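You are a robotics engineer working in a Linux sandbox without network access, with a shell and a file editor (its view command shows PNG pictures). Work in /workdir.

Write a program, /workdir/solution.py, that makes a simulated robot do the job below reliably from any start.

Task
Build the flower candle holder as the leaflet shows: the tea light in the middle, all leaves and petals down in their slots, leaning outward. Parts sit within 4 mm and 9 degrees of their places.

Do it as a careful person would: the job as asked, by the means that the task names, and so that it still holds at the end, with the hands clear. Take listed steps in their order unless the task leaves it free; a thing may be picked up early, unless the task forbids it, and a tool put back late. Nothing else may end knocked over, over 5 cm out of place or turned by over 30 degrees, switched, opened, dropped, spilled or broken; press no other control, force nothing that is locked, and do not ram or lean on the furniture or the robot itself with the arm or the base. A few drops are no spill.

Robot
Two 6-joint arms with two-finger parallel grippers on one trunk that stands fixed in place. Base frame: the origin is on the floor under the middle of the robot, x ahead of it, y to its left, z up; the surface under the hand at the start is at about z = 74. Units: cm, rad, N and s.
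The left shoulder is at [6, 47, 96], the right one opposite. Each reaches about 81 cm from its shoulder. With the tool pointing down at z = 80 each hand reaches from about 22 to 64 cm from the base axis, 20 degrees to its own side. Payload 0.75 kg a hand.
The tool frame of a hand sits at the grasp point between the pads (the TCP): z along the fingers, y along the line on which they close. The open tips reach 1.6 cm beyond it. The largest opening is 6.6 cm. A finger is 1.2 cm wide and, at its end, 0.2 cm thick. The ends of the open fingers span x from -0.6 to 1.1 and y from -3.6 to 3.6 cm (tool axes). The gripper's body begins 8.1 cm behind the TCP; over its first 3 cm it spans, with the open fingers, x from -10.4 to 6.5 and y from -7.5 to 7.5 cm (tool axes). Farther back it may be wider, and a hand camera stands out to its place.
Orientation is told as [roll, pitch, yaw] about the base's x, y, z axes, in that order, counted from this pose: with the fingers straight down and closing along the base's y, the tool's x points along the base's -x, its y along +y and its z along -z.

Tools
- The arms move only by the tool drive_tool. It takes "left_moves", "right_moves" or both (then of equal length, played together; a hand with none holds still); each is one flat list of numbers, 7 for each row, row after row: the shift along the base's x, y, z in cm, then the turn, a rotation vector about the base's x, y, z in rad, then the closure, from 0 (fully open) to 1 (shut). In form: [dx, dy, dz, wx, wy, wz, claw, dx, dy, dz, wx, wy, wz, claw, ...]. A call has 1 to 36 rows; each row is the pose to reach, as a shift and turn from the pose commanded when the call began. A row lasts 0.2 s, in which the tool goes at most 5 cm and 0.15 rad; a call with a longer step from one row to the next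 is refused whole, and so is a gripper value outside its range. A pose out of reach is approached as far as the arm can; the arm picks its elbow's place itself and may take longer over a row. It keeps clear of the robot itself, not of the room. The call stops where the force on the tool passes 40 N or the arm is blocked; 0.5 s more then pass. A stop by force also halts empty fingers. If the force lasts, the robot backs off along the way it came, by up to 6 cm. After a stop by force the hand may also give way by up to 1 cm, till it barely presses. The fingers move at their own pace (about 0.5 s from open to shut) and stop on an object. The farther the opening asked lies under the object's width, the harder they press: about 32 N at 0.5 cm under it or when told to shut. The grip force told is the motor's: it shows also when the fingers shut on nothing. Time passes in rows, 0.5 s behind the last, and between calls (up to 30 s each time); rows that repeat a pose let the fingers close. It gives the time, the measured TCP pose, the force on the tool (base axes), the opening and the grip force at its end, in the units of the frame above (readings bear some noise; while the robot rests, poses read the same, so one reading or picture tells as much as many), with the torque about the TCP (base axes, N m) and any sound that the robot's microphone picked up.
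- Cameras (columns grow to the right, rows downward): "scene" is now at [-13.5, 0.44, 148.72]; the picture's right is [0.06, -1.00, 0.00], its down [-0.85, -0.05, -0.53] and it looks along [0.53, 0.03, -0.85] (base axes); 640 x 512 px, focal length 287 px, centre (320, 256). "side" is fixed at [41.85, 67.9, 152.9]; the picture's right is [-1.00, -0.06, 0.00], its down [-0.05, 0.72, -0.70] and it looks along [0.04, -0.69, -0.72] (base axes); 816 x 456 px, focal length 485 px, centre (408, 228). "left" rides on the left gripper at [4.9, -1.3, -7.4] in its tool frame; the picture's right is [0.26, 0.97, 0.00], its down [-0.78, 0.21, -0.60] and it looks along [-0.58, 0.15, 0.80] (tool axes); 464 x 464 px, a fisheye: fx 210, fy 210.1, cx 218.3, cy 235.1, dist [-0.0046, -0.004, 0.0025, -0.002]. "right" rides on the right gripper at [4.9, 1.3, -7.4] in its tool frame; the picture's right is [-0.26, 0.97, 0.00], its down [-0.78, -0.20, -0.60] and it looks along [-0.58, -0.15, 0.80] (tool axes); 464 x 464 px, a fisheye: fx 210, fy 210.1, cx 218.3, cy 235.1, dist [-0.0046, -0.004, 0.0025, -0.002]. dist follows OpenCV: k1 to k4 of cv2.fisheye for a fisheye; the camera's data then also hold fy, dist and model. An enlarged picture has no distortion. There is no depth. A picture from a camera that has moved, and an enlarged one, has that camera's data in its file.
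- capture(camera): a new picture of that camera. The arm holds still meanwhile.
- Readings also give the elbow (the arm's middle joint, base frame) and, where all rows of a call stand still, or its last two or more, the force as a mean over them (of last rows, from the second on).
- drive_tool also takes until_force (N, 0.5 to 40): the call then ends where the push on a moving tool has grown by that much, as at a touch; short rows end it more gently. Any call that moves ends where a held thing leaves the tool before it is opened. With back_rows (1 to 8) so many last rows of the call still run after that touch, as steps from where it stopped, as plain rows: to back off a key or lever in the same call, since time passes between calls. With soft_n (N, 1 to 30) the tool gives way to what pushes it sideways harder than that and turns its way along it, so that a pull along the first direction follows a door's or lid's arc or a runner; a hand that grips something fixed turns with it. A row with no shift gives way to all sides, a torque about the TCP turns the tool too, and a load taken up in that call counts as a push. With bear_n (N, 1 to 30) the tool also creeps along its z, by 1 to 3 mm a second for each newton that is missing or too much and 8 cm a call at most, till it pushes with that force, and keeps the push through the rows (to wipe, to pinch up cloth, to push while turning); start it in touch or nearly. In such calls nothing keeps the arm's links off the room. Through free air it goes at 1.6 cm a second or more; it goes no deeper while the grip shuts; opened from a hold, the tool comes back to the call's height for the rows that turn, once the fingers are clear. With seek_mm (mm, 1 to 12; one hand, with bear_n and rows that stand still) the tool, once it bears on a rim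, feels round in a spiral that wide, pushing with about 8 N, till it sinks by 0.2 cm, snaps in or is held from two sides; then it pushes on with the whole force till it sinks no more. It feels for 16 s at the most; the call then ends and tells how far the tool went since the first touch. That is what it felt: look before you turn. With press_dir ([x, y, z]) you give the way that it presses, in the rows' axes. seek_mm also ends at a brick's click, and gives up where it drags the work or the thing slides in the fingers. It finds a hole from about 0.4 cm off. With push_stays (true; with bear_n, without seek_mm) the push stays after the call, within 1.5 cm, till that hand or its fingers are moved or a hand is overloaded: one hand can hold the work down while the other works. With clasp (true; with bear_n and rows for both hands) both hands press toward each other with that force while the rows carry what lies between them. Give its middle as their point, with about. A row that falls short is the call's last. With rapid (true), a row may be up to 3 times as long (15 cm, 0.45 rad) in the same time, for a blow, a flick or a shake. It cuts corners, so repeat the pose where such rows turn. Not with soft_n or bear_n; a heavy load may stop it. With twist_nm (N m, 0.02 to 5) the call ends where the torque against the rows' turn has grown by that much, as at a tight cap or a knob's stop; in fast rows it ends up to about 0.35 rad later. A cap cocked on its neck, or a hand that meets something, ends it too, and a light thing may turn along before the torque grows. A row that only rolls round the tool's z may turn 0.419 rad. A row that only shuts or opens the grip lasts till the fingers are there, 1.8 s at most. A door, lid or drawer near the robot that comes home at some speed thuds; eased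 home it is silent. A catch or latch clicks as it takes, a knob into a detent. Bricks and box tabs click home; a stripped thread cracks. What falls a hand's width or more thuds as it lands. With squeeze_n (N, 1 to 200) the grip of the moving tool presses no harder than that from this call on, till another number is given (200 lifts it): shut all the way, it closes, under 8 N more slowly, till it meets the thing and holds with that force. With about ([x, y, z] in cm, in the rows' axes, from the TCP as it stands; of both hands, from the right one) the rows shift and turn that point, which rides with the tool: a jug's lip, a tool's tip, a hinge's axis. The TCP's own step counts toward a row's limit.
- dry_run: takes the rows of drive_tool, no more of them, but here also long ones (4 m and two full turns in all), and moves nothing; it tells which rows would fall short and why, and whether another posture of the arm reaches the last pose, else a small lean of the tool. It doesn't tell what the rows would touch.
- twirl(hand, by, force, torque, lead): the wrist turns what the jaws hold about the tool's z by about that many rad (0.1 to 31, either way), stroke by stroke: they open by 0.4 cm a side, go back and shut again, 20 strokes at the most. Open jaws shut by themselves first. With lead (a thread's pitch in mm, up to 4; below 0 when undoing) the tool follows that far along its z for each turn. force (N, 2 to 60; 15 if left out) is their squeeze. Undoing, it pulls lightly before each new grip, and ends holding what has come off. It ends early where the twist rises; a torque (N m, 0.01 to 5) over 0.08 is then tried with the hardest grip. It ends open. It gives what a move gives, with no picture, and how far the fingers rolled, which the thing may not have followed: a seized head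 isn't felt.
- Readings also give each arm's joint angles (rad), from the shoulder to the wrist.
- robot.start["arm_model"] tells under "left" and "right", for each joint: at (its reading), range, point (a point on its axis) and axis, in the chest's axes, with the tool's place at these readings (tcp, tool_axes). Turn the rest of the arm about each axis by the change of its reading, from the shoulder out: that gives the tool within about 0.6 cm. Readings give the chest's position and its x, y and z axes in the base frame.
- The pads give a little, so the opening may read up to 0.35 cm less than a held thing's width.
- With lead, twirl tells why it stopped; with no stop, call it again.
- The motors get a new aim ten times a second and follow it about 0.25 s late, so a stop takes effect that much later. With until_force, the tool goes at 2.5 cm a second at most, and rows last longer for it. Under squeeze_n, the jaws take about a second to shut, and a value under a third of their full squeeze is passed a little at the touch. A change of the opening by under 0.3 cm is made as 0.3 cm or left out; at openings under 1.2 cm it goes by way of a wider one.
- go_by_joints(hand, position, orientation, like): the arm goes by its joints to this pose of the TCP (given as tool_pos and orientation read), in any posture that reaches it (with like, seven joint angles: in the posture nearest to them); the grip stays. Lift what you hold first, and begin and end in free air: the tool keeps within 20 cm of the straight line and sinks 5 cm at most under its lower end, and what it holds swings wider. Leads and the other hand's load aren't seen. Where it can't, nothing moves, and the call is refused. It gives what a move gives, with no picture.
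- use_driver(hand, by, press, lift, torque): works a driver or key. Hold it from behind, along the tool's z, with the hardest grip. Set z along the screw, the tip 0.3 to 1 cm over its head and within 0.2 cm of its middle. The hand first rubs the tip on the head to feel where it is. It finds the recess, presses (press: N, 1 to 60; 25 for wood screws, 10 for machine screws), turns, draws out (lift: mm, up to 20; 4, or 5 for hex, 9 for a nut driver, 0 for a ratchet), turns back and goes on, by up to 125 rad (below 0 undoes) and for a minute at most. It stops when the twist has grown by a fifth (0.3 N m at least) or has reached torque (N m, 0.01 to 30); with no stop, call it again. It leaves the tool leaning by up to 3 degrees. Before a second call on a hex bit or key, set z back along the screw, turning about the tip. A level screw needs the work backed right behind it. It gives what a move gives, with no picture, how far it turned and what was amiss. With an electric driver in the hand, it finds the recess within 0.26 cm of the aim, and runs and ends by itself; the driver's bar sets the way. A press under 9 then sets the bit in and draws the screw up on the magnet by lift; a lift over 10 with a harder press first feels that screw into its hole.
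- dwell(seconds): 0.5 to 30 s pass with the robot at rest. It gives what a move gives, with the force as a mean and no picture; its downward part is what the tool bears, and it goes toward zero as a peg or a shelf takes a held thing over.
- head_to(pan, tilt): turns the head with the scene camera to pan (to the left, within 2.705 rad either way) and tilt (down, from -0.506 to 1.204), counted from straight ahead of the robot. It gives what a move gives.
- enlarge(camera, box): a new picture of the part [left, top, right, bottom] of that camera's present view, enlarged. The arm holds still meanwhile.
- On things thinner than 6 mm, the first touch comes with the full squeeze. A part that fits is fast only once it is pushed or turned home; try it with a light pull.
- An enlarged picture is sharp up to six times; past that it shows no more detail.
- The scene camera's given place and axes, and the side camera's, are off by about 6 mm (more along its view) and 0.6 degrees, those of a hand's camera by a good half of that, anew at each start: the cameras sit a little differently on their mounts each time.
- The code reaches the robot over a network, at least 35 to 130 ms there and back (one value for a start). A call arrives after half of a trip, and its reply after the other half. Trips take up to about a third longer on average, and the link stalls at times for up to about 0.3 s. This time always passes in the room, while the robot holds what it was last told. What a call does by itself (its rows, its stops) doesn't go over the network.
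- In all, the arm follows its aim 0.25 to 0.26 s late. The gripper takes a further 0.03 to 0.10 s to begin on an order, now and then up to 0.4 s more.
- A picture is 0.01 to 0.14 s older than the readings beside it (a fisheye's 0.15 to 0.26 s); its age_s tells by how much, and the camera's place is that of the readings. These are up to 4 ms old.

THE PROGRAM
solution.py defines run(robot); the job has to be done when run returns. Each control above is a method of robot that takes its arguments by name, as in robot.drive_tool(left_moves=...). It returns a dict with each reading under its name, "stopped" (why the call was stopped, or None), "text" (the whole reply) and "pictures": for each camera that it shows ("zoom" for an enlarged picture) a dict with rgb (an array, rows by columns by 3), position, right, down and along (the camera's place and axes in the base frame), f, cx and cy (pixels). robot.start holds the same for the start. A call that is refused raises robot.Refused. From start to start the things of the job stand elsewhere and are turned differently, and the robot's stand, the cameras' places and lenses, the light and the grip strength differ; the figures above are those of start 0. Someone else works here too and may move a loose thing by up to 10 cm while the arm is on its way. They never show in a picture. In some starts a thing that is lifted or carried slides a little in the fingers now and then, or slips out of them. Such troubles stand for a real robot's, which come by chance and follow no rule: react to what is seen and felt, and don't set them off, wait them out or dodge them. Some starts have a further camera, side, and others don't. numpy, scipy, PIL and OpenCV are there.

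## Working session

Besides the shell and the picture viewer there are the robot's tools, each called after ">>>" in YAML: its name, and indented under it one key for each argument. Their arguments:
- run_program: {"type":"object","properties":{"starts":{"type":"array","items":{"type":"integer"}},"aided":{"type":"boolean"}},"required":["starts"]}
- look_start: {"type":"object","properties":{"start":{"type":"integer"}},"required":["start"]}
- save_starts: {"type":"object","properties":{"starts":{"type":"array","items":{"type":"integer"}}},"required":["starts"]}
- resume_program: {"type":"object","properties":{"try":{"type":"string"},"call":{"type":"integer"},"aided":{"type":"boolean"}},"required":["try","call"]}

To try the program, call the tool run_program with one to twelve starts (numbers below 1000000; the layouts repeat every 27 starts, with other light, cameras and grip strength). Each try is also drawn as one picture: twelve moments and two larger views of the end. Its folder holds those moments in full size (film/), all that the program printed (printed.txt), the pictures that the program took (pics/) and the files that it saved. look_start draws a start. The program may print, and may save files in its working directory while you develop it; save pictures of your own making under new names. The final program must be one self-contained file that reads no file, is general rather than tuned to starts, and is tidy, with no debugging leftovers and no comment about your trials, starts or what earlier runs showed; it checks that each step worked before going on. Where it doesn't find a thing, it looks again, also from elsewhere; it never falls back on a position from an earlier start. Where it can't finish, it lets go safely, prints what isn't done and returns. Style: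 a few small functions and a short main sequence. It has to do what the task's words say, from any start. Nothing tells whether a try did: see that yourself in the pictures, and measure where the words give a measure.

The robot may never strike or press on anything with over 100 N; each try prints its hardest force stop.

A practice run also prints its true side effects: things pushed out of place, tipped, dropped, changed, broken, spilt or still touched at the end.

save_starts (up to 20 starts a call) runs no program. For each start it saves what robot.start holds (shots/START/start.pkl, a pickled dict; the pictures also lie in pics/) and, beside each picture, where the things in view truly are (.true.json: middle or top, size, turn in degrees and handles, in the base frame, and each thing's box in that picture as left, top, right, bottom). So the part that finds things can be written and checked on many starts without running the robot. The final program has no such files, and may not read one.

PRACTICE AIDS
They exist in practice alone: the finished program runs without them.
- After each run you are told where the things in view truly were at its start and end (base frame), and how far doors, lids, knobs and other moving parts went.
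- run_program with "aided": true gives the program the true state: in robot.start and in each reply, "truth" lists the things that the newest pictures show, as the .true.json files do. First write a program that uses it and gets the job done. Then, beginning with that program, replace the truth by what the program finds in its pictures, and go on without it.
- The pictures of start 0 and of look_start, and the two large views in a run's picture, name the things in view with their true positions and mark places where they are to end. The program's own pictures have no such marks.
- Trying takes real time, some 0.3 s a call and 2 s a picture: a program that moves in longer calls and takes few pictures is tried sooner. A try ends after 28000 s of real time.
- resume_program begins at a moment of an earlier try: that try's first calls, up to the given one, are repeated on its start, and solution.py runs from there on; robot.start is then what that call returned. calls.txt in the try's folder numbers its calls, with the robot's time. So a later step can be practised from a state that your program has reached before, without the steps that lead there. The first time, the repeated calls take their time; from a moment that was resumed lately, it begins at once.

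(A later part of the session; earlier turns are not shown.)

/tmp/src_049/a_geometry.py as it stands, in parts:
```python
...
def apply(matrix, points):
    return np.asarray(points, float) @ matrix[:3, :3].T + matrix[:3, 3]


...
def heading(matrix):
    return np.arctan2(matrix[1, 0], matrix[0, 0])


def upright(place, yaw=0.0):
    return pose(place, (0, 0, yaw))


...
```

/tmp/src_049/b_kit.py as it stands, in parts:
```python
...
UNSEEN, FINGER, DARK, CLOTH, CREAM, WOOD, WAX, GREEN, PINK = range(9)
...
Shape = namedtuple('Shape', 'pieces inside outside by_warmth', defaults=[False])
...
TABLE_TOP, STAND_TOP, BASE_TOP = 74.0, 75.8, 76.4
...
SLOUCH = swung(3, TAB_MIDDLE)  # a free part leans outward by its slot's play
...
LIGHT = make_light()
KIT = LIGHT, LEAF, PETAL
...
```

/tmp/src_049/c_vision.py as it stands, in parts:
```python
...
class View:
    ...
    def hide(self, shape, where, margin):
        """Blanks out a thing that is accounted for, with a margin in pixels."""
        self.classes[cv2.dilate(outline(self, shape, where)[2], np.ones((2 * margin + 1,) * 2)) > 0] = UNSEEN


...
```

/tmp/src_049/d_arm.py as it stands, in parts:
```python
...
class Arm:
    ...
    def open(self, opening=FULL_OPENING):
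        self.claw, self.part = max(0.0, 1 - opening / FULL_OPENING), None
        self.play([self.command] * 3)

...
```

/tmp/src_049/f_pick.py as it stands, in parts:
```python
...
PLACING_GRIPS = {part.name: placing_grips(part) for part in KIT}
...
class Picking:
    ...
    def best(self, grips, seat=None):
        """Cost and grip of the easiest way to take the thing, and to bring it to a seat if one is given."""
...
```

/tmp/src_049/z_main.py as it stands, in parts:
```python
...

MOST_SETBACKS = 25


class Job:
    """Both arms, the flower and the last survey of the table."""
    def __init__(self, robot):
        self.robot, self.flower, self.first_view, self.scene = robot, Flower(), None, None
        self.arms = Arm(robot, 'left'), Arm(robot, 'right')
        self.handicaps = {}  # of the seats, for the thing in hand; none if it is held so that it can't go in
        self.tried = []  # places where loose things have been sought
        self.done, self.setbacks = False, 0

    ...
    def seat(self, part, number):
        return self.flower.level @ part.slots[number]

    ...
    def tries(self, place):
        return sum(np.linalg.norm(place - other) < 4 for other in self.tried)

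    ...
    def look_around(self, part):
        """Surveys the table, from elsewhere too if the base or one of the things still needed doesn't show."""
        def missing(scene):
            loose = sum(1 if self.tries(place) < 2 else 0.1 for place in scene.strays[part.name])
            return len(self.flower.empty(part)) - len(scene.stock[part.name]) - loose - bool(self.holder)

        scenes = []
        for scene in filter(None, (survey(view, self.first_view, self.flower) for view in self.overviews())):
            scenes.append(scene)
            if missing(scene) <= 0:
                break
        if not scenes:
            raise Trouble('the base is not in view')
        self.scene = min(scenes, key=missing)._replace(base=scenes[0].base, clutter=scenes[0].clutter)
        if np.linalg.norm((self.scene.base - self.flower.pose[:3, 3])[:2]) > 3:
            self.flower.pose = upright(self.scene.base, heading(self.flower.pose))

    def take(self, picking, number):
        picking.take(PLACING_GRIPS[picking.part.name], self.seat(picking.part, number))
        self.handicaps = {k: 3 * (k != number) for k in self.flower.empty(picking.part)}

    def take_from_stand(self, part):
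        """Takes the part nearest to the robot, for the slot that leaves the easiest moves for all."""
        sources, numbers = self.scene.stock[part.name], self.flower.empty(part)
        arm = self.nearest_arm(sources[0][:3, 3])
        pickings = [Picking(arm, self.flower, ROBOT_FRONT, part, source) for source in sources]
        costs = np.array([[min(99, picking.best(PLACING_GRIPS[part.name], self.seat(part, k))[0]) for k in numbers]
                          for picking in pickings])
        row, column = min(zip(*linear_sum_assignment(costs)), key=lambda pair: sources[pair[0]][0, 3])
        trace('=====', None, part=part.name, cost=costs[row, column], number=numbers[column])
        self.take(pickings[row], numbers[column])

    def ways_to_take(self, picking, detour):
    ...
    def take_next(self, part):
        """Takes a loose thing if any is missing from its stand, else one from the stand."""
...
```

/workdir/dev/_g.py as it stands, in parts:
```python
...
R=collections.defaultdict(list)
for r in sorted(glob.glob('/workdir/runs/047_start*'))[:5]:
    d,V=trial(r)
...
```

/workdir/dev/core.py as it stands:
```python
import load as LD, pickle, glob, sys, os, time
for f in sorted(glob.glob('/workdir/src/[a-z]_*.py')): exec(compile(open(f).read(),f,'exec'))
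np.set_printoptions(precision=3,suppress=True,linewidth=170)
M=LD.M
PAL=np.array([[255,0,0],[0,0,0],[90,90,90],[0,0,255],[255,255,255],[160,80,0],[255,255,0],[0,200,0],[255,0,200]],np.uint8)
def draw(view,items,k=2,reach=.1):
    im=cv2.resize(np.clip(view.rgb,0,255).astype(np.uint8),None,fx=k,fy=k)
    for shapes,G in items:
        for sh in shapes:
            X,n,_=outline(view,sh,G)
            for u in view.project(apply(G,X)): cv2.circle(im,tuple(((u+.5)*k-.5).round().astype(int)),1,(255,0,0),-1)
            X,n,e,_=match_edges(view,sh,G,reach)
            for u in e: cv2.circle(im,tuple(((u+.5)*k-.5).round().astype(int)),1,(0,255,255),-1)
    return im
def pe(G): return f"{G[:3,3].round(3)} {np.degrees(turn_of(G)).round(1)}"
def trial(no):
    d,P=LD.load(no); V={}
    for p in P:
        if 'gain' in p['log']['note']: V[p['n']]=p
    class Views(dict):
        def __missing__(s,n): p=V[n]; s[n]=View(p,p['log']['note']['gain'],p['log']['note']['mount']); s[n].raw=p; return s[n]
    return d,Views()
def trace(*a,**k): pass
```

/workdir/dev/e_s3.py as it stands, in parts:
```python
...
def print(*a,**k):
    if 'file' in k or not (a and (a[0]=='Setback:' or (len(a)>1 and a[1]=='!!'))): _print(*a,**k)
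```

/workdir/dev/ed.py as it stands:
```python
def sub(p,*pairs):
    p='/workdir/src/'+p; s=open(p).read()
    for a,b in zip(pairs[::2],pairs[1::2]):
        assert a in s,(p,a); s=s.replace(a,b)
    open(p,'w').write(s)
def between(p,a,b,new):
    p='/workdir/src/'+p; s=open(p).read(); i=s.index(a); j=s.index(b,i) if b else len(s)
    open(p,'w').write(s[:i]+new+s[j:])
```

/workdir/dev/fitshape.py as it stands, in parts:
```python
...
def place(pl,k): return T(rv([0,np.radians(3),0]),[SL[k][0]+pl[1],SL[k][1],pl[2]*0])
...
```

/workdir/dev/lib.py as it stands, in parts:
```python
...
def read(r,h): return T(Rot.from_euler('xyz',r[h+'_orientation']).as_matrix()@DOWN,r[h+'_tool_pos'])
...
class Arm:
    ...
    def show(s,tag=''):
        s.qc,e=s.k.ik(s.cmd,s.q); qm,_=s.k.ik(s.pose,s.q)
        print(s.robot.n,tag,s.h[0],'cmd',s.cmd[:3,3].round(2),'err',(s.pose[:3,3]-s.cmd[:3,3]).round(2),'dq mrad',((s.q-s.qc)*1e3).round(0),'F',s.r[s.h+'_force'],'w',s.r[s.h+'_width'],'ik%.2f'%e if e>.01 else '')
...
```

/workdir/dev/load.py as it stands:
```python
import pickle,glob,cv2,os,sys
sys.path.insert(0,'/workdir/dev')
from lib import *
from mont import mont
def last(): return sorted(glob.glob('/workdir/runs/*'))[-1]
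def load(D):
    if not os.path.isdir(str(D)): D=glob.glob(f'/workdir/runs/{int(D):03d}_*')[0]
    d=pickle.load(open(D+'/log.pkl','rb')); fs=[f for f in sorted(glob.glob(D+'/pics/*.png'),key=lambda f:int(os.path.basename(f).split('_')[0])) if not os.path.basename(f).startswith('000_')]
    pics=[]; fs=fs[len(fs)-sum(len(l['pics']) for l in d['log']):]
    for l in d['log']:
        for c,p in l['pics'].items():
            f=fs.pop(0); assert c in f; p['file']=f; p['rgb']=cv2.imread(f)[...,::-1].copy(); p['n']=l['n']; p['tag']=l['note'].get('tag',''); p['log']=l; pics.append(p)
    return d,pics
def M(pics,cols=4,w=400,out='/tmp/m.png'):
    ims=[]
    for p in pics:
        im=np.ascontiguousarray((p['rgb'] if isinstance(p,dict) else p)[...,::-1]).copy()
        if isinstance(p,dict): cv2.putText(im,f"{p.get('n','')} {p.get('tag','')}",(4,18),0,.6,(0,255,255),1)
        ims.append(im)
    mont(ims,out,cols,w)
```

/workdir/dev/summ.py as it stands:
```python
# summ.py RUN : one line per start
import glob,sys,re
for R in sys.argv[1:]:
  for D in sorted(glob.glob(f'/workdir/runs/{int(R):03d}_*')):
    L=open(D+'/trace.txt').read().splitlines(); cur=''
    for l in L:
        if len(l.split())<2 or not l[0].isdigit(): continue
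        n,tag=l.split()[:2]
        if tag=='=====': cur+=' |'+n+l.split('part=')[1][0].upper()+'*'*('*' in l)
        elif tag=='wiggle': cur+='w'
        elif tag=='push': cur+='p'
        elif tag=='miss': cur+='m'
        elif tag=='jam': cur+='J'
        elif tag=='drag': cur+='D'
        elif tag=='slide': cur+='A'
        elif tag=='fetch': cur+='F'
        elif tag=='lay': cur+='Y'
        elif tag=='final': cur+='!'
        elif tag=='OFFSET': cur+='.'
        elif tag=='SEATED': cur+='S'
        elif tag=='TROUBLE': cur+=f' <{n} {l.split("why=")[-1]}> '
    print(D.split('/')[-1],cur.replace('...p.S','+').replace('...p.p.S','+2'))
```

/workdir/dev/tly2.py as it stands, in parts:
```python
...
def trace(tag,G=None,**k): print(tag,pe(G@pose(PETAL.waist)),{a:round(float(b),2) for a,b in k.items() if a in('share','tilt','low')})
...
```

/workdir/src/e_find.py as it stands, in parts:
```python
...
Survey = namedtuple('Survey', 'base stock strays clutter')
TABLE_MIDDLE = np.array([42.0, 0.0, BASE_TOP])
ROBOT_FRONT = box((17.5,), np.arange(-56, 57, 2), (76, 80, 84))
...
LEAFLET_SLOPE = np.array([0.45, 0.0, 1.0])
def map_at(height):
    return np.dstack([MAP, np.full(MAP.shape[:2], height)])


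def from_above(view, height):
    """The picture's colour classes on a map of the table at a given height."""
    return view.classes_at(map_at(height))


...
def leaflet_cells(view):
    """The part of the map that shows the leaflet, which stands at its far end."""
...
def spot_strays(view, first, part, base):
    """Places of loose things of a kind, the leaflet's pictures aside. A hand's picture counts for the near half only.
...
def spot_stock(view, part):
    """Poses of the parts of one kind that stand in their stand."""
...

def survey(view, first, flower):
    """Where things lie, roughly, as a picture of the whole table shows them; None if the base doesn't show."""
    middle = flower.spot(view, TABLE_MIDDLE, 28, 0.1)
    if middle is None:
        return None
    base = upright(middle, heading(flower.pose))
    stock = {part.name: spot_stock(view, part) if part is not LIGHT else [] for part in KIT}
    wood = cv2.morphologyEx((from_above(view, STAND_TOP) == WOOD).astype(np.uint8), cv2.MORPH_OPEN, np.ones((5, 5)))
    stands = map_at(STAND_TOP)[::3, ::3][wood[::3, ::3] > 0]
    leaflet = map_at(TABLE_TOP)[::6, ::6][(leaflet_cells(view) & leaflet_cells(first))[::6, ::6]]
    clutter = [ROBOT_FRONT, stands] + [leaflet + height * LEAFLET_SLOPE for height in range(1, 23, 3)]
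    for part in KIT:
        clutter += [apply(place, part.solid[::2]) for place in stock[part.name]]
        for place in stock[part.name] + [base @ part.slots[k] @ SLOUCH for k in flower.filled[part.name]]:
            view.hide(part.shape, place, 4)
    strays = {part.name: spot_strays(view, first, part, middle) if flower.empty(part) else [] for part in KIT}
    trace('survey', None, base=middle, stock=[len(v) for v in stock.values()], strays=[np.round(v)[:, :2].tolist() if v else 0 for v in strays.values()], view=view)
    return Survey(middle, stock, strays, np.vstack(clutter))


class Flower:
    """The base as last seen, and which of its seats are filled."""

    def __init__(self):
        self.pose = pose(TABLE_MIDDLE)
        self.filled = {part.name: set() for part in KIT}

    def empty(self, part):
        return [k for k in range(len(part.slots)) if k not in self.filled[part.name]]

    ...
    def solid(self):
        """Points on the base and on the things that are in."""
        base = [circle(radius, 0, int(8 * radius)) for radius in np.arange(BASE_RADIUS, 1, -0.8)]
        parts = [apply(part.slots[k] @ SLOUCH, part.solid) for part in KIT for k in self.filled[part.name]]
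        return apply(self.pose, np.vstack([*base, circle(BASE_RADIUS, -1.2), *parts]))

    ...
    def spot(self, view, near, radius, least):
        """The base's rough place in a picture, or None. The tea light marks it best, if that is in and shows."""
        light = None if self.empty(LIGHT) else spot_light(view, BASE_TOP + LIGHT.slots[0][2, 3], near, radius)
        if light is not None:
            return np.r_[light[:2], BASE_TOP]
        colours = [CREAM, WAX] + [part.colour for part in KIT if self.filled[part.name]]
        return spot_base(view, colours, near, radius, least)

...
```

```bash
cd /workdir; awk '$1>=690 && $1<=760' runs/051_start220/trace.txt | cut -c1-200; echo; awk '$1>=560' runs/051_start219/trace.txt | grep -E "=====|plan|TROUBLE|INJECT|lying|loose|shut|survey" | cut -c1-190 | head -70
```

```text
691 lay [37. 44. 74.] [ 0.  0. 90.] lean=170.77 steps=1 first=5.77 last=5.77 rest=138
695   down  depth=0.25 lag=-0.12 force=2.20
696   down  depth=0.50 lag=-0.21 force=1.70
697   down  depth=0.75 lag=-0.12 force=1.60
698   down  depth=1.00 lag=-0.12 force=9.70
699   laid  z=0.14 snap=None
706 lying [36.35 48.44 75.68] [104.2 -97.1  41.4] share=0.97 tilt=134.97 roll=1.79 low=73.88
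706 =====  part=petal* cost=20.91 number=None ready=False hand=left
706 fetch 
711 loose [36.47 48.12 75.11] [ 99.5 -96.9  47.2] share=0.92 moved=[ 0.12 -0.32 -0.56]
711 plan  cost=9.58 hand=left width=1.60 lean=139.00 slope=33.80 roll=0.00 flip=False crowd=0
713 loose [36.49 48.26 75.15] [ 99.5 -95.7  46.4] share=0.91 moved=[0.03 0.14 0.04]
715 loose [36.49 48.37 75.21] [ 99.7 -95.4  46.6] share=0.86 moved=[-0.    0.11  0.06]
715 grip [ 0.01 -0.09  0.03] [-0.1 -0.1  0.1]
716 shut  width=1.56
716 out  shift=[0. 0. 0.] cost=0.00 straight=0.00
717 lay [46. 44. 74.] [  0.   0. -45.] lean=139.00 steps=10 first=67.00 last=43.00 rest=153
722   laying  width=1.56 force=1.40 z=0.71 snap=None
723   laying  width=1.56 force=2.20 z=0.79 snap=None
724   laying  width=1.56 force=3.00 z=0.86 snap=None
725   laying  width=1.56 force=-4.00 z=0.86 snap=None
726   laying  width=1.60 force=-4.30 z=0.82 snap=None
727   laying  width=1.60 force=-5.60 z=0.76 snap=None
728   laying  width=1.60 force=-5.50 z=0.74 snap=None
729   laying  width=1.60 force=-5.10 z=0.87 snap=None
730   laying  width=1.60 force=-0.50 z=1.00 snap=None
731   down  depth=0.25 lag=0.26 force=6.50
732   down  depth=0.50 lag=0.48 force=12.80
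733   laid  z=1.00 snap=None
740 lying [42.77 47.54 74.81] [ 23.2  55.4 -41.7] share=0.93 tilt=58.61 roll=-0.22 low=73.87
740 =====  part=petal* cost=1.30 number=1 ready=True hand=left
745 loose [42.66 47.58 74.91] [ 22.8  55.9 -41.5] share=0.96 moved=[-0.1   0.05  0.09]
745 plan  cost=1.64 hand=left width=5.00 lean=-35.00 slope=36.92 roll=0.00 flip=False crowd=1.19
747 loose [42.71 47.54 74.88] [ 22.6  55.8 -41.5] share=0.95 moved=[ 0.05 -0.04 -0.03]
749 loose [42.79 47.51 74.83] [ 22.   55.8 -41.9] share=0.94 moved=[ 0.08 -0.03 -0.05]
749 grip [ 0.06 -0.05  0.14] [-0.4  0.4 -0.3]
750 shut  width=4.83
750 out  shift=[0. 0. 0.] cost=0.00 straight=0.00
755   held  share=0.98 tries=1 rel=[-0.   -0.07  0.09] [-0.2 -0.1 -0.1]
755 base [34.01 -0.44 76.46] [0.7 1.  0.2] share=0.62 moved=[-0.1   0.51  0.19] yaw=0.00
758   track  share=0.71 rel=[-0.06  0.03  0.02] [-0.1  0.1 -0.1]
758   held  share=0.95 tries=1 rel=[ 0.05  0.01 -0.05] [0.4 0.2 0.4]
758 OFFSET [ 0.03 -0.12  2.74] [0.2 0.2 0.5] end=[ 0.03 -0.11  1.44]

564 survey  base=[31.75 -0.25 76.4 ] stock=[0, 0, 1] strays=[0, 0, [[61.0, -9.0]]]
568 lying [ 62.45 -12.63  76.47] [-58.3  55.4  76.4] share=0.92 tilt=73.33 roll=-1.41 low=73.84
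568 =====  part=petal* cost=16.46 number=None ready=True hand=right
573 loose [ 62.5  -13.08  76.02] [-58.7  56.5  76.4] share=0.96 moved=[ 0.05 -0.45 -0.45]
573 plan  cost=29.16 hand=right width=1.60 lean=11.00 slope=25.55 roll=-24.00 flip=True crowd=21.20
575 loose [ 62.4  -12.85  76.46] [-58.8  55.9  76.4] share=0.94 moved=[-0.1   0.23  0.44]
577 loose [ 63.06 -12.7   76.5 ] [-62.5  54.1  80.8] share=0.97 moved=[0.66 0.15 0.04]
579 loose [ 63.46 -12.66  76.46] [-64.8  52.6  84. ] share=0.95 moved=[ 0.4   0.04 -0.04]
581 loose [ 63.94 -12.64  76.43] [-67.3  50.8  87.6] share=0.96 moved=[ 0.48  0.01 -0.03]
582 shut  width=0.00
583 TROUBLE  why=the fingers have missed the petal
589 survey  base=[31.75 -0.25 76.4 ] stock=[0, 0, 1] strays=[0, 0, [[62.0, -8.0]]]
590 survey  base=[31.75 -0.25 76.4 ] stock=[0, 0, 1] strays=[0, 0, [[62.0, -8.0]]]
595 survey  base=[34.5   1.25 76.4 ] stock=[0, 0, 0] strays=[0, 0, 0]
600 survey  base=[34.25 -2.5  76.4 ] stock=[0, 0, 1] strays=[0, 0, 0]
604 lying [ 64.34 -12.34  76.38] [-68.2  46.7  93.2] share=0.82 tilt=71.98 roll=-0.62 low=73.89
604 =====  part=petal* cost=33.81 number=None ready=True hand=right
609 loose [ 64.29 -12.14  76.29] [-68.1  48.6  92.5] share=0.86 moved=[-0.05  0.2  -0.09]
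609 plan  cost=32.12 hand=right width=1.60 lean=27.00 slope=26.04 roll=-24.00 flip=False crowd=23.58
611 loose [ 64.18 -12.01  76.17] [-69.2  48.7  91. ] share=0.87 moved=[-0.11  0.13 -0.12]
613 loose [ 65.4  -10.49  75.48] [-72.9  44.1  94.4] share=0.76 moved=[ 1.22  1.51 -0.68]
613 TROUBLE  why=right arm cannot reach [ 65.3 -11.   76. ]
619 survey  base=[31.75 -0.25 76.4 ] stock=[0, 0, 1] strays=[0, 0, [[62.0, -8.0]]]
620 survey  base=[31.75 -0.25 76.4 ] stock=[0, 0, 1] strays=[0, 0, [[62.0, -8.0]]]
625 survey  base=[34.75  1.   76.4 ] stock=[0, 0, 0] strays=[0, 0, 0]
630 survey  base=[34.5 -2.5 76.4] stock=[0, 0, 1] strays=[0, 0, 0]
634 lying [ 65.45 -11.59  76.48] [-71.7  45.9  97.9] share=0.93 tilt=72.91 roll=0.75 low=73.90
634 =====  part=petal* cost=inf number=1 ready=True hand=left
637 TROUBLE  why=the petal is out of reach
642 survey  base=[31.75 -0.25 76.4 ] stock=[0, 0, 1] strays=[0, 0, [[62.0, -8.0]]]
643 survey  base=[31.75 -0.25 76.4 ] stock=[0, 0, 1] strays=[0, 0, [[62.0, -8.0]]]
648 survey  base=[34.75  0.75 76.4 ] stock=[0, 0, 0] strays=[0, 0, 0]
653 survey  base=[34.25 -2.75 76.4 ] stock=[0, 0, 1] strays=[0, 0, 0]
653 =====  part=petal cost=2.68 number=1
657 loose [ 66.77 -20.55  76.16] [  1.1   2.6 -40.5] share=0.97 moved=[ 2.39 -1.09  0.36]
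657 plan  cost=3.80 hand=right width=5.00 lean=-30.21 slope=27.44 roll=13.45 flip=False crowd=0
659 loose [ 66.64 -20.4   75.86] [  0.2   1.6 -40.4] share=0.94 moved=[-0.13  0.15 -0.3 ]
661 loose [ 66.62 -20.3   75.94] [  0.3   1.1 -40.4] share=0.97 moved=[-0.02  0.1   0.08]
663 loose [ 66.52 -20.28  75.87] [  0.    1.4 -40.7] share=0.97 moved=[-0.1   0.02 -0.07]
665 loose [ 66.53 -20.3   75.86] [  0.    1.5 -40.7] share=0.96 moved=[ 0.01 -0.02 -0.01]
666 shut  width=4.64
697 survey  base=[32.   0.  76.4] stock=[0, 0, 0] strays=[0, 0, [[62.0, -8.0]]]
698 survey  base=[32.   -0.25 76.4 ] stock=[0, 0, 0] strays=[0, 0, [[62.0, -8.0]]]
703 survey  base=[35.   1.  76.4] stock=[0, 0, 0] strays=[0, 0, 0]
708 survey  base=[34.5  -2.25 76.4 ] stock=[0, 0, 0] strays=[0, 0, 0]
712 lying [ 65.3  -11.54  76.45] [-71.6  46.9  97.1] share=0.92 tilt=73.43 roll=1.00 low=73.80
712 =====  part=petal* cost=92.01 number=None ready=True hand=right
717 loose [ 64.99 -10.72  75.96] [-72.5  49.   97.9] share=0.69 moved=[-0.31  0.82 -0.49]
717 plan  cost=97.41 hand=right width=0.60 lean=55.39 slope=50.49 roll=-40.00 flip=False crowd=92.10
719 loose [66.86 -9.05 76.84] [-90.1  45.8  90.5] share=0.43 moved=[1.87 1.66 0.88]
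719 TROUBLE  why=the petal is not where it was
725 survey  base=[32.   0.  76.4] stock=[0, 0, 0] strays=[0, 0, [[64.0, -7.0]]]
726 survey  base=[32.   -0.25 76.4 ] stock=[0, 0, 0] strays=[0, 0, [[64.0, -7.0]]]
731 survey  base=[34.75  1.25 76.4 ] stock=[0, 0, 0] strays=[0, 0, 0]
736 survey  base=[34.5 -2.5 76.4] stock=[0, 0, 0] strays=[0, 0, 0]
740 lying [ 66.26 -10.95  76.49] [-63.1  52.6  84.1] share=0.89 tilt=73.41 roll=-0.43 low=73.85
740 =====  part=petal* cost=inf number=4 ready=True hand=left
743 TROUBLE  why=the petal is out of reach
748 survey  base=[32.   0.  76.4] stock=[0, 0, 0] strays=[0, 0, [[64.0, -7.0]]]
749 survey  base=[32.   -0.25 76.4 ] stock=[0, 0, 0] strays=[0, 0, [[64.0, -7.0]]]
754 survey  base=[35.   1.  76.4] stock=[0, 0, 0] strays=[0, 0, 0]
759 survey  base=[34.5 -2.5 76.4] stock=[0, 0, 0] strays=[0, 0, 0]
763 lying [ 66.34 -10.89  76.85] [-63.1  52.4  83.7] share=0.93 tilt=73.31 roll=-0.77 low=74.22
763 =====  part=petal* cost=28.45 number=None ready=True hand=right
768 loose [66.48 -7.52 73.44] [-54.6  50.3  83. ] share=0.72 moved=[ 0.14  3.37 -3.41]
768 plan  cost=inf hand=right width=1.60 lean=51.00 slope=46.49 roll=-24.00 flip=False crowd=124.67
770 loose [66.29 -9.49 75.9 ] [-56.6  65.8  85.1] share=0.49 moved=[-0.19 -1.96  2.46]
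770 TROUBLE  why=right arm cannot reach [ 66.1 -10.2  76.5]
776 survey  base=[32.   0.  76.4] stock=[0, 0, 0] strays=[0, 0, [[64.0, -7.0]]]
777 survey  base=[32.   -0.25 76.4 ] stock=[0, 0, 0] strays=[0, 0, [[65.0, -7.0]]]
```

```bash
cd /workdir; awk '$1>=465 && $1<=512' runs/049_start206/trace.txt | cut -c1-200; echo; awk '$1>=790 && $1<=812' runs/051_start220/trace.txt | cut -c1-200; cd dev; python - <<'E'
from core import *
out=[]
for r,ns in (('049_start206',(472,487)),('051_start220',(798,802))):
    d,V=trial('/workdir/runs/'+r)
    for n in ns:
        v=V[n]; N=[x for x in d['notes'] if x['view']==n and x['shapes']]
        im=draw(v,[([Shape(*s) for s in x['shapes']],x.get('pose',x['G'])) for x in N],reach=.05); cv2.putText(im,f'{r}:{n}',(5,40),0,1.4,(255,255,0),2); out.append(im)
M(out,2,700)
E
```

```text
467 fetch 
467 TROUBLE  why=the leaf is out of reach
472 survey  base=[35.75 -1.5  76.4 ] stock=[0, 1, 5] strays=[0, 0, 0]
473 survey  base=[35.75 -1.5  76.4 ] stock=[0, 1, 5] strays=[0, 0, 0]
478 survey  base=[33.5  1.5 76.4] stock=[0, 1, 4] strays=[0, 0, [[36.0, -26.0]]]
483 survey  base=[36.25 -3.5  76.4 ] stock=[0, 1, 5] strays=[0, [[22.0, -7.0]], 0]
483 =====  part=leaf cost=0.00 number=4
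487 loose [50.32 27.61 77.81] [-1.9  3.3 -8.5] share=0.17 moved=[1.56 1.18 2.01]
487 TROUBLE  why=the leaf is not where it was
493 survey  base=[35.75 -1.5  76.4 ] stock=[0, 1, 5] strays=[0, 0, 0]
494 survey  base=[35.75 -1.5  76.4 ] stock=[0, 1, 5] strays=[0, 0, 0]
499 survey  base=[33.5  1.5 76.4] stock=[0, 1, 5] strays=[0, 0, 0]
504 survey  base=[36.25 -3.5  76.4 ] stock=[0, 1, 5] strays=[0, [[22.0, -7.0]], 0]
504 =====  part=leaf cost=5.92 number=4
508 loose [49.92 27.78 78.17] [-1.7  3.4 -9.4] share=0.15 moved=[1.06 1.35 2.37]
508 TROUBLE  why=the leaf is not where it was

790   held  share=0.96 tries=1 rel=[-0.07 -0.1  -0.  ] [ 0.5 -0.6  0.2]
792 INJECT  at=[ 45.89 -29.6   90.37]
793 TROUBLE  why=injected slip
798 survey  base=[34.    0.25 76.4 ] stock=[0, 0, 1] strays=[0, 0, [[44.0, -29.0], [51.0, -28.0]]]
798 =====  part=petal cost=0.00 number=2
802   flower [33.5   0.84 74.77] [ 7.8 -5.5 -1.3] share=0.23 moved=[-0.52  1.37 -1.73]
802 loose [ 51.77 -30.23  72.36] [ -4.6   0.4 179.9] share=0.43 moved=[ 4.26 -1.28 -3.44]
802 TROUBLE  why=the petal is not where it was
808 survey  base=[34.    0.25 76.4 ] stock=[0, 0, 1] strays=[0, 0, [[44.0, -29.0], [51.0, -29.0]]]
808 =====  part=petal cost=5.97 number=2
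812   flower [32.44  0.85 73.25] [ -7.7 -10.1   4.8] share=0.26 moved=[-1.58  1.37 -3.24]
812 loose [ 51.7  -30.07  72.46] [   4.7    2.1 -179.9] share=0.41 moved=[ 4.21 -1.13 -3.34]
812 TROUBLE  why=the petal is not where it was
```

View /tmp/m.png

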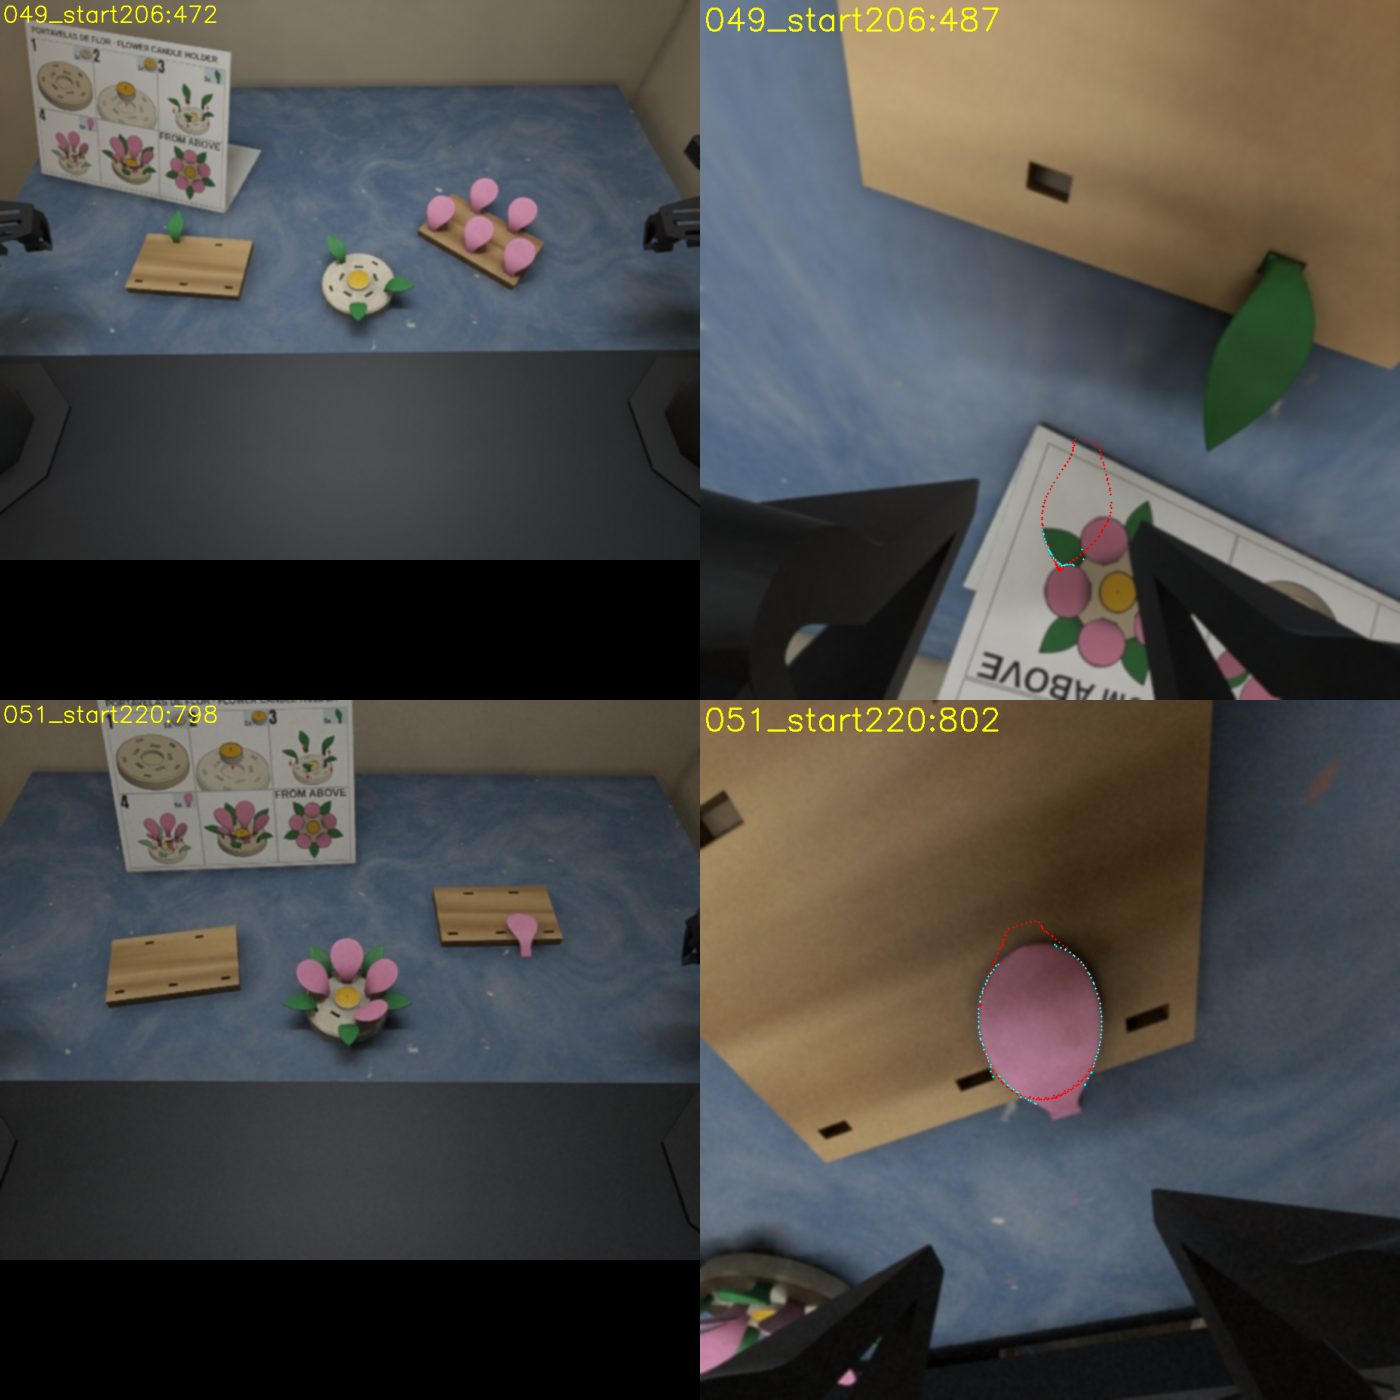

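```bash
cd /workdir/dev; cat > _e.py <<'E'
from ed import *
sub('e_find.py','''def survey(view, first, flower):
    """Where things lie, roughly, as a picture of the whole table shows them; None if the base doesn't show."""
''','''def survey(view, first, flower, tries):
    """Where things lie, roughly, as a picture of the whole table shows them; None if the base doesn't show.

    A part that has twice seemed to stand in a slot, and is still there, counts as a loose one.
    """
''','''    stock = {part.name: spot_stock(view, part) if part is not LIGHT else [] for part in KIT}
''','''    stock = {part.name: [place for place in spot_stock(view, part) if tries(place[:3, 3]) < 2]
             if part is not LIGHT else [] for part in KIT}
''')
sub('z_main.py','''        self.tried = []  # places where loose things have been sought''','''        self.tried = []  # places where things have been sought''',
'''survey(view, self.first_view, self.flower) for view''','''survey(view, self.first_view, self.flower, self.tries) for view''',
'''        self.scene = min(scenes, key=missing)._replace(base=scenes[0].base, clutter=scenes[0].clutter)
''','''        stock = max((scene.stock for scene in scenes), key=lambda stock: len(stock[part.name]))
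        self.scene = scenes[0]._replace(stock=stock, strays=min(scenes, key=missing).strays)
''','''        picking.take(PLACING_GRIPS[picking.part.name], self.seat(picking.part, number))
''','''        """Takes a thing for a seat; with None, in whatever way is easiest."""
        picking.take(PLACING_GRIPS[picking.part.name], None if number is None else self.seat(picking.part, number))
''','''        self.take(pickings[row], numbers[column])
''','''        self.tried.append(sources[row][:3, 3])
        self.take(pickings[row], numbers[column] if costs[row, column] < HOPELESS else None)
''','''        costs = np.array([[min(99, picking.best(PLACING_GRIPS[part.name], self.seat(part, k))[0]) for k in numbers]
                          for picking in pickings])
''','''        costs = np.minimum(HOPELESS, [[picking.best(PLACING_GRIPS[part.name], self.seat(part, k))[0] for k in numbers]
                                      for picking in pickings])
''','''MOST_SETBACKS = 25
''','''MOST_SETBACKS, HOPELESS = 25, 99
''')
E
python _e.py; cd ..; cat > dev/e_s5.py <<'E'

# every second part: pretend the stand slot has failed twice; last petal: pretend no grip suits
MOST_SETBACKS=8
_tfs=Job.take_from_stand; _N=[0]
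def _tfs2(s,part):
    _N[0]+=1
    src=s.scene.stock[part.name]
    if len(src)==1:
        H=globals()['HOPELESS']; _take=Job.take
        Job.take=lambda s,p,n:(_take(s,p,None),s.handicaps.clear())
        try: return _tfs(s,part)
        finally: Job.take=_take
    if len(src) in (5,3):
        p=src[-1 if len(src)==5 else 0][:3,3]; s.tried+=[p,p]; s.look_around(part); return s.take_next(part)
    _tfs(s,part)
Job.take_from_stand=_tfs2
E
sh dev/mk.sh e_s5.py
```

```text
(no output)
```

>>> run_program:
  starts: [221,224,227]
  aided: true

```text
start 221: the program ran to its end; ended at 1168 s after 733 calls; force stops 0; side effects: none; picture: runs/052_start221/film.png
truly, at the start (base frame, cm): flower base middle [48.9, -2.0, 75.2], turned -107.0 degrees; yellow tea light middle [44.7, 15.7, 74.7], turned -120.0 degrees; clay leaf middle [54.6, 39.9, 77.0], turned -115.0 degrees; clay leaf middle [51.2, 32.6, 77.0], turned -115.0 degrees; clay leaf middle [47.8, 25.4, 77.0], turned -115.0 degrees; clay leaf middle [61.0, 32.5, 77.0], turned -115.0 degrees; clay leaf middle [57.7, 25.2, 77.0], turned -115.0 degrees; clay petal middle [54.2, -25.6, 77.8], turned -54.0 degrees; clay petal middle [58.9, -32.1, 77.9], turned -54.0 degrees; clay petal middle [63.5, -38.6, 77.8], turned -54.0 degrees; clay petal middle [63.9, -23.6, 77.8], turned -54.0 degrees; clay petal middle [68.5, -30.1, 77.8], turned -54.0 degrees; leaf stand middle [53.2, 31.7, 74.9], turned -115.0 degrees; petal stand middle [60.8, -30.7, 74.9], turned -54.0 degrees
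truly, at the end (base frame, cm): flower base middle [33.1, -1.8, 75.2], turned -109.0 degrees; yellow tea light middle [33.1, -1.8, 76.4], turned -123.0 degrees; clay leaf middle [33.3, 5.4, 77.6], turned -1.0 degrees; clay leaf middle [37.1, -7.7, 77.6], turned -145.0 degrees; clay leaf middle [28.7, -7.5, 77.6], turned 143.0 degrees; clay leaf middle [40.0, 0.2, 77.6], turned -73.0 degrees; clay leaf middle [26.3, 0.6, 77.6], turned 71.0 degrees; clay petal middle [28.1, -3.3, 78.5], turned 107.0 degrees; clay petal middle [38.0, -3.5, 78.4], turned -109.0 degrees; clay petal middle [63.3, -38.7, 77.9], turned -54.0 degrees; clay petal middle [63.6, -23.7, 77.9], turned -54.0 degrees; clay petal middle [30.1, 2.5, 78.5], turned 35.0 degrees; leaf stand middle [53.1, 31.7, 74.9], turned -115.0 degrees; petal stand middle [60.5, -30.8, 74.9], turned -54.0 degrees
Setback: the tea light is not where it was
Setback: the leaf could not be put in as it was held
Setback: the petal could not be put in as it was held
Setback: no petal is in view
Setback: no petal is in view
Setback: no petal is in view
Setback: no petal is in view
Setback: no petal is in view
Not finished. Empty seats: {'tea light': 0, 'leaf': 0, 'petal': 2}
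calls 733 pictures 229 clock [1168.3] cpu 68

start 224: the program ran to its end; ended at 962 s after 630 calls; force stops 0; side effects: none; picture: runs/052_start224/film.png
truly, at the start (base frame, cm): flower base middle [46.7, 0.4, 75.2], turned -74.0 degrees; yellow tea light middle [43.7, 12.3, 74.7], turned -91.0 degrees; clay leaf middle [45.6, 36.6, 77.0], turned -96.0 degrees; clay leaf middle [44.8, 28.7, 77.0], turned -96.0 degrees; clay leaf middle [44.0, 20.7, 77.0], turned -96.0 degrees; clay leaf middle [54.2, 31.7, 77.0], turned -96.0 degrees; clay leaf middle [53.4, 23.8, 77.0], turned -96.0 degrees; clay petal middle [49.8, -17.9, 77.8], turned -80.0 degrees; clay petal middle [51.1, -25.8, 77.9], turned -80.0 degrees; clay petal middle [52.5, -33.7, 77.8], turned -80.0 degrees; clay petal middle [59.3, -20.3, 77.8], turned -80.0 degrees; clay petal middle [60.7, -28.2, 77.8], turned -80.0 degrees; leaf stand middle [47.0, 28.4, 74.9], turned -96.0 degrees; petal stand middle [53.5, -25.4, 74.9], turned -80.0 degrees
truly, at the end (base frame, cm): flower base middle [34.0, -0.6, 75.2], turned -76.0 degrees; yellow tea light middle [34.0, -0.7, 76.4], turned -109.0 degrees; clay leaf middle [30.1, 5.4, 77.6], turned 32.0 degrees; clay leaf middle [27.0, -2.4, 77.6], turned 104.0 degrees; clay leaf middle [40.6, -3.3, 77.6], turned -112.0 degrees; clay leaf middle [33.5, -7.8, 77.6], turned 176.0 degrees; clay leaf middle [38.6, 4.9, 77.6], turned -40.0 degrees; clay petal middle [36.8, -5.0, 78.5], turned -148.0 degrees; clay petal middle [29.1, 1.3, 78.5], turned 68.0 degrees; clay petal middle [34.3, 4.6, 78.5], turned -4.0 degrees; clay petal middle [39.0, 0.7, 78.4], turned -76.0 degrees; clay petal middle [30.6, -4.7, 78.5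], turned 140.0 degrees; leaf stand middle [47.2, 28.4, 74.9], turned -96.0 degrees; petal stand middle [53.5, -25.4, 74.9], turned -80.0 degrees
Setback: the leaf could not be put in as it was held
Setback: the petal could not be put in as it was held
calls 630 pictures 208 clock [961.6] cpu 83

start 227: the program ran to its end; ended at 1047 s after 708 calls; force stops 0; side effects: none; picture: runs/052_start227/film.png
truly, at the start (base frame, cm): flower base middle [49.1, 0.1, 75.2], turned -84.0 degrees; yellow tea light middle [43.3, 11.4, 74.7], turned -96.0 degrees; clay leaf middle [42.3, 35.2, 77.0], turned -100.0 degrees; clay leaf middle [40.9, 27.3, 77.0], turned -100.0 degrees; clay leaf middle [39.5, 19.5, 77.0], turned -100.0 degrees; clay leaf middle [50.5, 29.7, 77.0], turned -100.0 degrees; clay leaf middle [49.1, 21.9, 77.0], turned -100.0 degrees; clay petal middle [51.0, -20.6, 77.8], turned -60.0 degrees; clay petal middle [55.0, -27.5, 77.9], turned -60.0 degrees; clay petal middle [59.1, -34.4, 77.8], turned -60.0 degrees; clay petal middle [60.8, -19.5, 77.8], turned -60.0 degrees; clay petal middle [64.8, -26.4, 77.8], turned -60.0 degrees; leaf stand middle [43.1, 27.0, 74.9], turned -100.0 degrees; leaflet middle [69.1, 18.1, 87.3], turned -95.0 degrees; petal stand middle [57.1, -26.3, 74.9], turned -60.0 degrees
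truly, at the end (base frame, cm): flower base middle [33.7, 0.5, 75.2], turned -80.0 degrees; yellow tea light middle [33.8, 0.5, 76.4], turned -104.0 degrees; clay leaf middle [30.4, 6.8, 77.6], turned 28.0 degrees; clay leaf middle [40.2, -2.6, 77.6], turned -116.0 degrees; clay leaf middle [38.7, 5.7, 77.6], turned -44.0 degrees; clay leaf middle [32.7, -6.6, 77.6], turned 172.0 degrees; clay leaf middle [26.7, -0.7, 77.6], turned 100.0 degrees; clay petal middle [30.1, -3.3, 78.5], turned 136.0 degrees; clay petal middle [36.2, -4.1, 78.5], turned -152.0 degrees; clay petal middle [34.4, 5.7, 78.5], turned -8.0 degrees; clay petal middle [38.9, 1.4, 78.4], turned -80.0 degrees; clay petal middle [29.0, 2.8, 78.5], turned 64.0 degrees; leaf stand middle [43.6, 27.2, 74.9], turned -100.0 degrees; petal stand middle [57.0, -26.3, 74.9], turned -60.0 degrees
Setback: the tea light is not where it was
Setback: the leaf could not be put in as it was held
Setback: the petal could not be put in as it was held
calls 708 pictures 246 clock [1047.3] cpu 89
```

```bash
cd /workdir/dev; cat > _e.py <<'E'
from ed import *
between('e_find.py','def survey(view','class Flower','''def survey(view, first, flower, tries):
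    """Where things lie, roughly, as a picture of the whole table shows them; None if the base doesn't show.

    A part that seems to stand in its stand counts as a loose one once two tries to take it there have failed.
    """
    middle = flower.spot(view, TABLE_MIDDLE, 28, 0.1)
    if middle is None:
        return None
    base, clutter, stock, strays = upright(middle, heading(flower.pose)), [fixtures(view, first)], {}, {}
    standing = {part.name: spot_stock(view, part) if part is not LIGHT else [] for part in KIT}
    for part in KIT:
        for place in standing[part.name] + [base @ part.slots[k] @ SLOUCH for k in flower.filled[part.name]]:
            view.hide(part.shape, place, 4)
    for part in KIT:
        stock[part.name] = [place for place in standing[part.name] if tries(place[:3, 3]) < 2]
        clutter += [apply(place, part.solid[::2]) for place in stock[part.name]]
        strays[part.name] = [place[:3, 3] + (2, 0, 0) for place in standing[part.name] if tries(place[:3, 3]) >= 2]
        if flower.empty(part):
            strays[part.name] += spot_strays(view, first, part, middle)
    trace('survey', None, base=middle, stock=[len(v) for v in stock.values()], strays=[np.round(v)[:, :2].tolist() if v else 0 for v in strays.values()], view=view)
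    return Survey(middle, stock, strays, np.vstack(clutter))


''')
sub('e_find.py','def survey(view','''def fixtures(view, first):
    """Points on the robot's front, the stands and the leaflet."""
    wood = cv2.morphologyEx((from_above(view, STAND_TOP) == WOOD).astype(np.uint8), cv2.MORPH_OPEN, np.ones((5, 5)))
    leaflet = map_at(TABLE_TOP)[::6, ::6][(leaflet_cells(view) & leaflet_cells(first))[::6, ::6]]
    return np.vstack([ROBOT_FRONT, map_at(STAND_TOP)[::3, ::3][wood[::3, ::3] > 0]]
                     + [leaflet + height * LEAFLET_SLOPE for height in range(1, 23, 3)])


def survey(view''')
E
python _e.py; cd ..; python dev/summ.py 52; grep -E "lying|=====" runs/052_start221/trace.txt | cut -c1-170
```

```text
052_start221 D |43T* <50 the tea light is not where it was>  |60T*...w.p.S |112L*...m..p.S |163L...w.p.S |220L*+ |262L...m..p.S |308LY <337 the leaf could not be put in as it was held>  |347L*+ |418P+ |505P...w.p.S |562PY <593 the petal could not be put in as it was held>  |614P*+ <665 no petal is in view>  <681 no petal is in view>  <697 no petal is in view>  <713 no petal is in view>  <729 no petal is in view> 
052_start224 D |43T*+ |91L*+ |131L+ |179L*...w.p.S |223L+ |264LY <291 the leaf could not be put in as it was held>  |301L*+ |350P*...w.p.S |397P...m..p.S |454P*...w.p.p.S |506P+ |548PY <576 the petal could not be put in as it was held>  |586P*+!!!
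052_start227 D |43T* <50 the tea light is not where it was>  |60T*...m..p.S |119L*...w.p.S |165L+ |217L*...w.p.S |263L+ |302LY <329 the leaf could not be put in as it was held>  |339L*...w.p.S |392P*+ |435P...w.p.S |491P*...m..m..m..m..m..m..w.p.S |580P+ |624PJY <655 the petal could not be put in as it was held>  |665P*+!!!
43 lying [44.52 16.69 75.68] [  3.5   0.9 -80. ] share=0.97 tilt=3.38 roll=1.94 low=73.92
43 =====  part=tea light* cost=0.16 number=0 ready=True hand=left
60 lying [38.  20.3 75.5] [ 1.  -3.3 -0. ] share=0.98 tilt=3.41 roll=1.02 low=73.74
60 =====  part=tea light* cost=0.31 number=0 ready=True hand=left
112 lying [58.94 34.33 75.92] [  4.4   4.  -29.6] share=0.92 tilt=5.90 roll=3.20 low=74.59
112 =====  part=leaf* cost=0.00 number=0 ready=False hand=left
163 =====  part=leaf cost=0.01 number=3
220 lying [48.91 34.42 75.75] [ -1.6   4.  -32.5] share=0.88 tilt=4.28 roll=-2.66 low=74.42
220 =====  part=leaf* cost=0.00 number=4 ready=False hand=left
262 =====  part=leaf cost=0.09 number=1
308 =====  part=leaf cost=0.06 number=2
347 lying [36.05 38.17 74.86] [-23.2  43.9  60.3] share=0.94 tilt=47.26 roll=3.09 low=73.86
347 =====  part=leaf* cost=0.06 number=2 ready=True hand=left
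418 =====  part=petal cost=0.02 number=3
505 =====  part=petal cost=0.00 number=0
562 =====  part=petal cost=0.32 number=2
614 lying [ 48.48 -46.96  74.28] [-48.6  34.7  98.5] share=0.95 tilt=51.94 roll=-0.83 low=73.37
614 =====  part=petal* cost=0.26 number=2 ready=True hand=right
```

```bash
cd /workdir; cat > dev/_g.py <<'E'
import glob,re,numpy as np
for r in sorted(glob.glob('/workdir/runs/0[345]*_start*')):
    try: L=open(r+'/trace.txt').read().splitlines()
    except: continue
    prev=None; ev=[]; lastn=-9; dragged=False; nd=0
    for l in L:
        w=l.split()
        if len(w)<2: continue
        if w[1] in('drag','slide'): dragged=True; nd+= w[1]=='drag'
        if w[1]=='TROUBLE' and 'injected' not in l and int(w[0])<130 and re.search('not where|clearly|no longer|no tea',l): ev.append(w[0]+':'+l.split('why=')[1][:28])
        m=re.search(r'survey\s+base=\[([^\]]*)\]',l)
        if m:
            n=int(w[0]); p=np.array(m.group(1).split(),float)
            if n-lastn>5:
                if prev is not None and not dragged and np.linalg.norm(p-prev)>2.5: ev.append(f'{n}:JUMP{prev[:2]}->{p[:2]} drags={nd}')
                prev=p; dragged=False
            lastn=n
    if ev: print(r[14:],ev)
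E
python dev/_g.py
```

```text
032_start14 ['454:JUMP[30.25  2.  ]->[27.5  3. ] drags=3']
033_start13 ['40:the base is not clearly seen']
034_start4 ['85:no tea light at [47. 20.]', '108:no tea light at [47. 20.]']
035_start6 ['30:the tea light is not where i']
037_start14 ['38:the petal is not where it wa']
038_start17 ['64:the tea light is not where i', '95:the tea light is not where i', '112:no tea light is in view', '128:no tea light is in view']
040_start17 ['53:the tea light is not where i', '70:the tea light is not where i', '98:the tea light is not where i', '126:the tea light is not where i']
045_start29 ['50:the tea light is not where i']
045_start30 ['50:the tea light is not where i']
047_start16 ['52:the tea light is not where i']
047_start17 ['78:the tea light is not where i']
049_start207 ['51:the tea light is not where i']
049_start208 ['51:the base is not clearly seen']
049_start210 ['49:the tea light is not where i']
049_start211 ['447:JUMP[33.75 -1.  ]->[36.  -2.5] drags=1', '476:JUMP[36.  -2.5]->[33.75 -1.  ] drags=1']
049_start215 ['22:the base is not clearly seen', '28:JUMP[48.5   1.25]->[54.75  1.  ] drags=0']
051_start216 ['78:the tea light is not where i']
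051_start221 ['392:JUMP[34.5  0. ]->[34.75  3.  ] drags=1']
052_start221 ['50:the tea light is not where i']
052_start227 ['50:the tea light is not where i']
```

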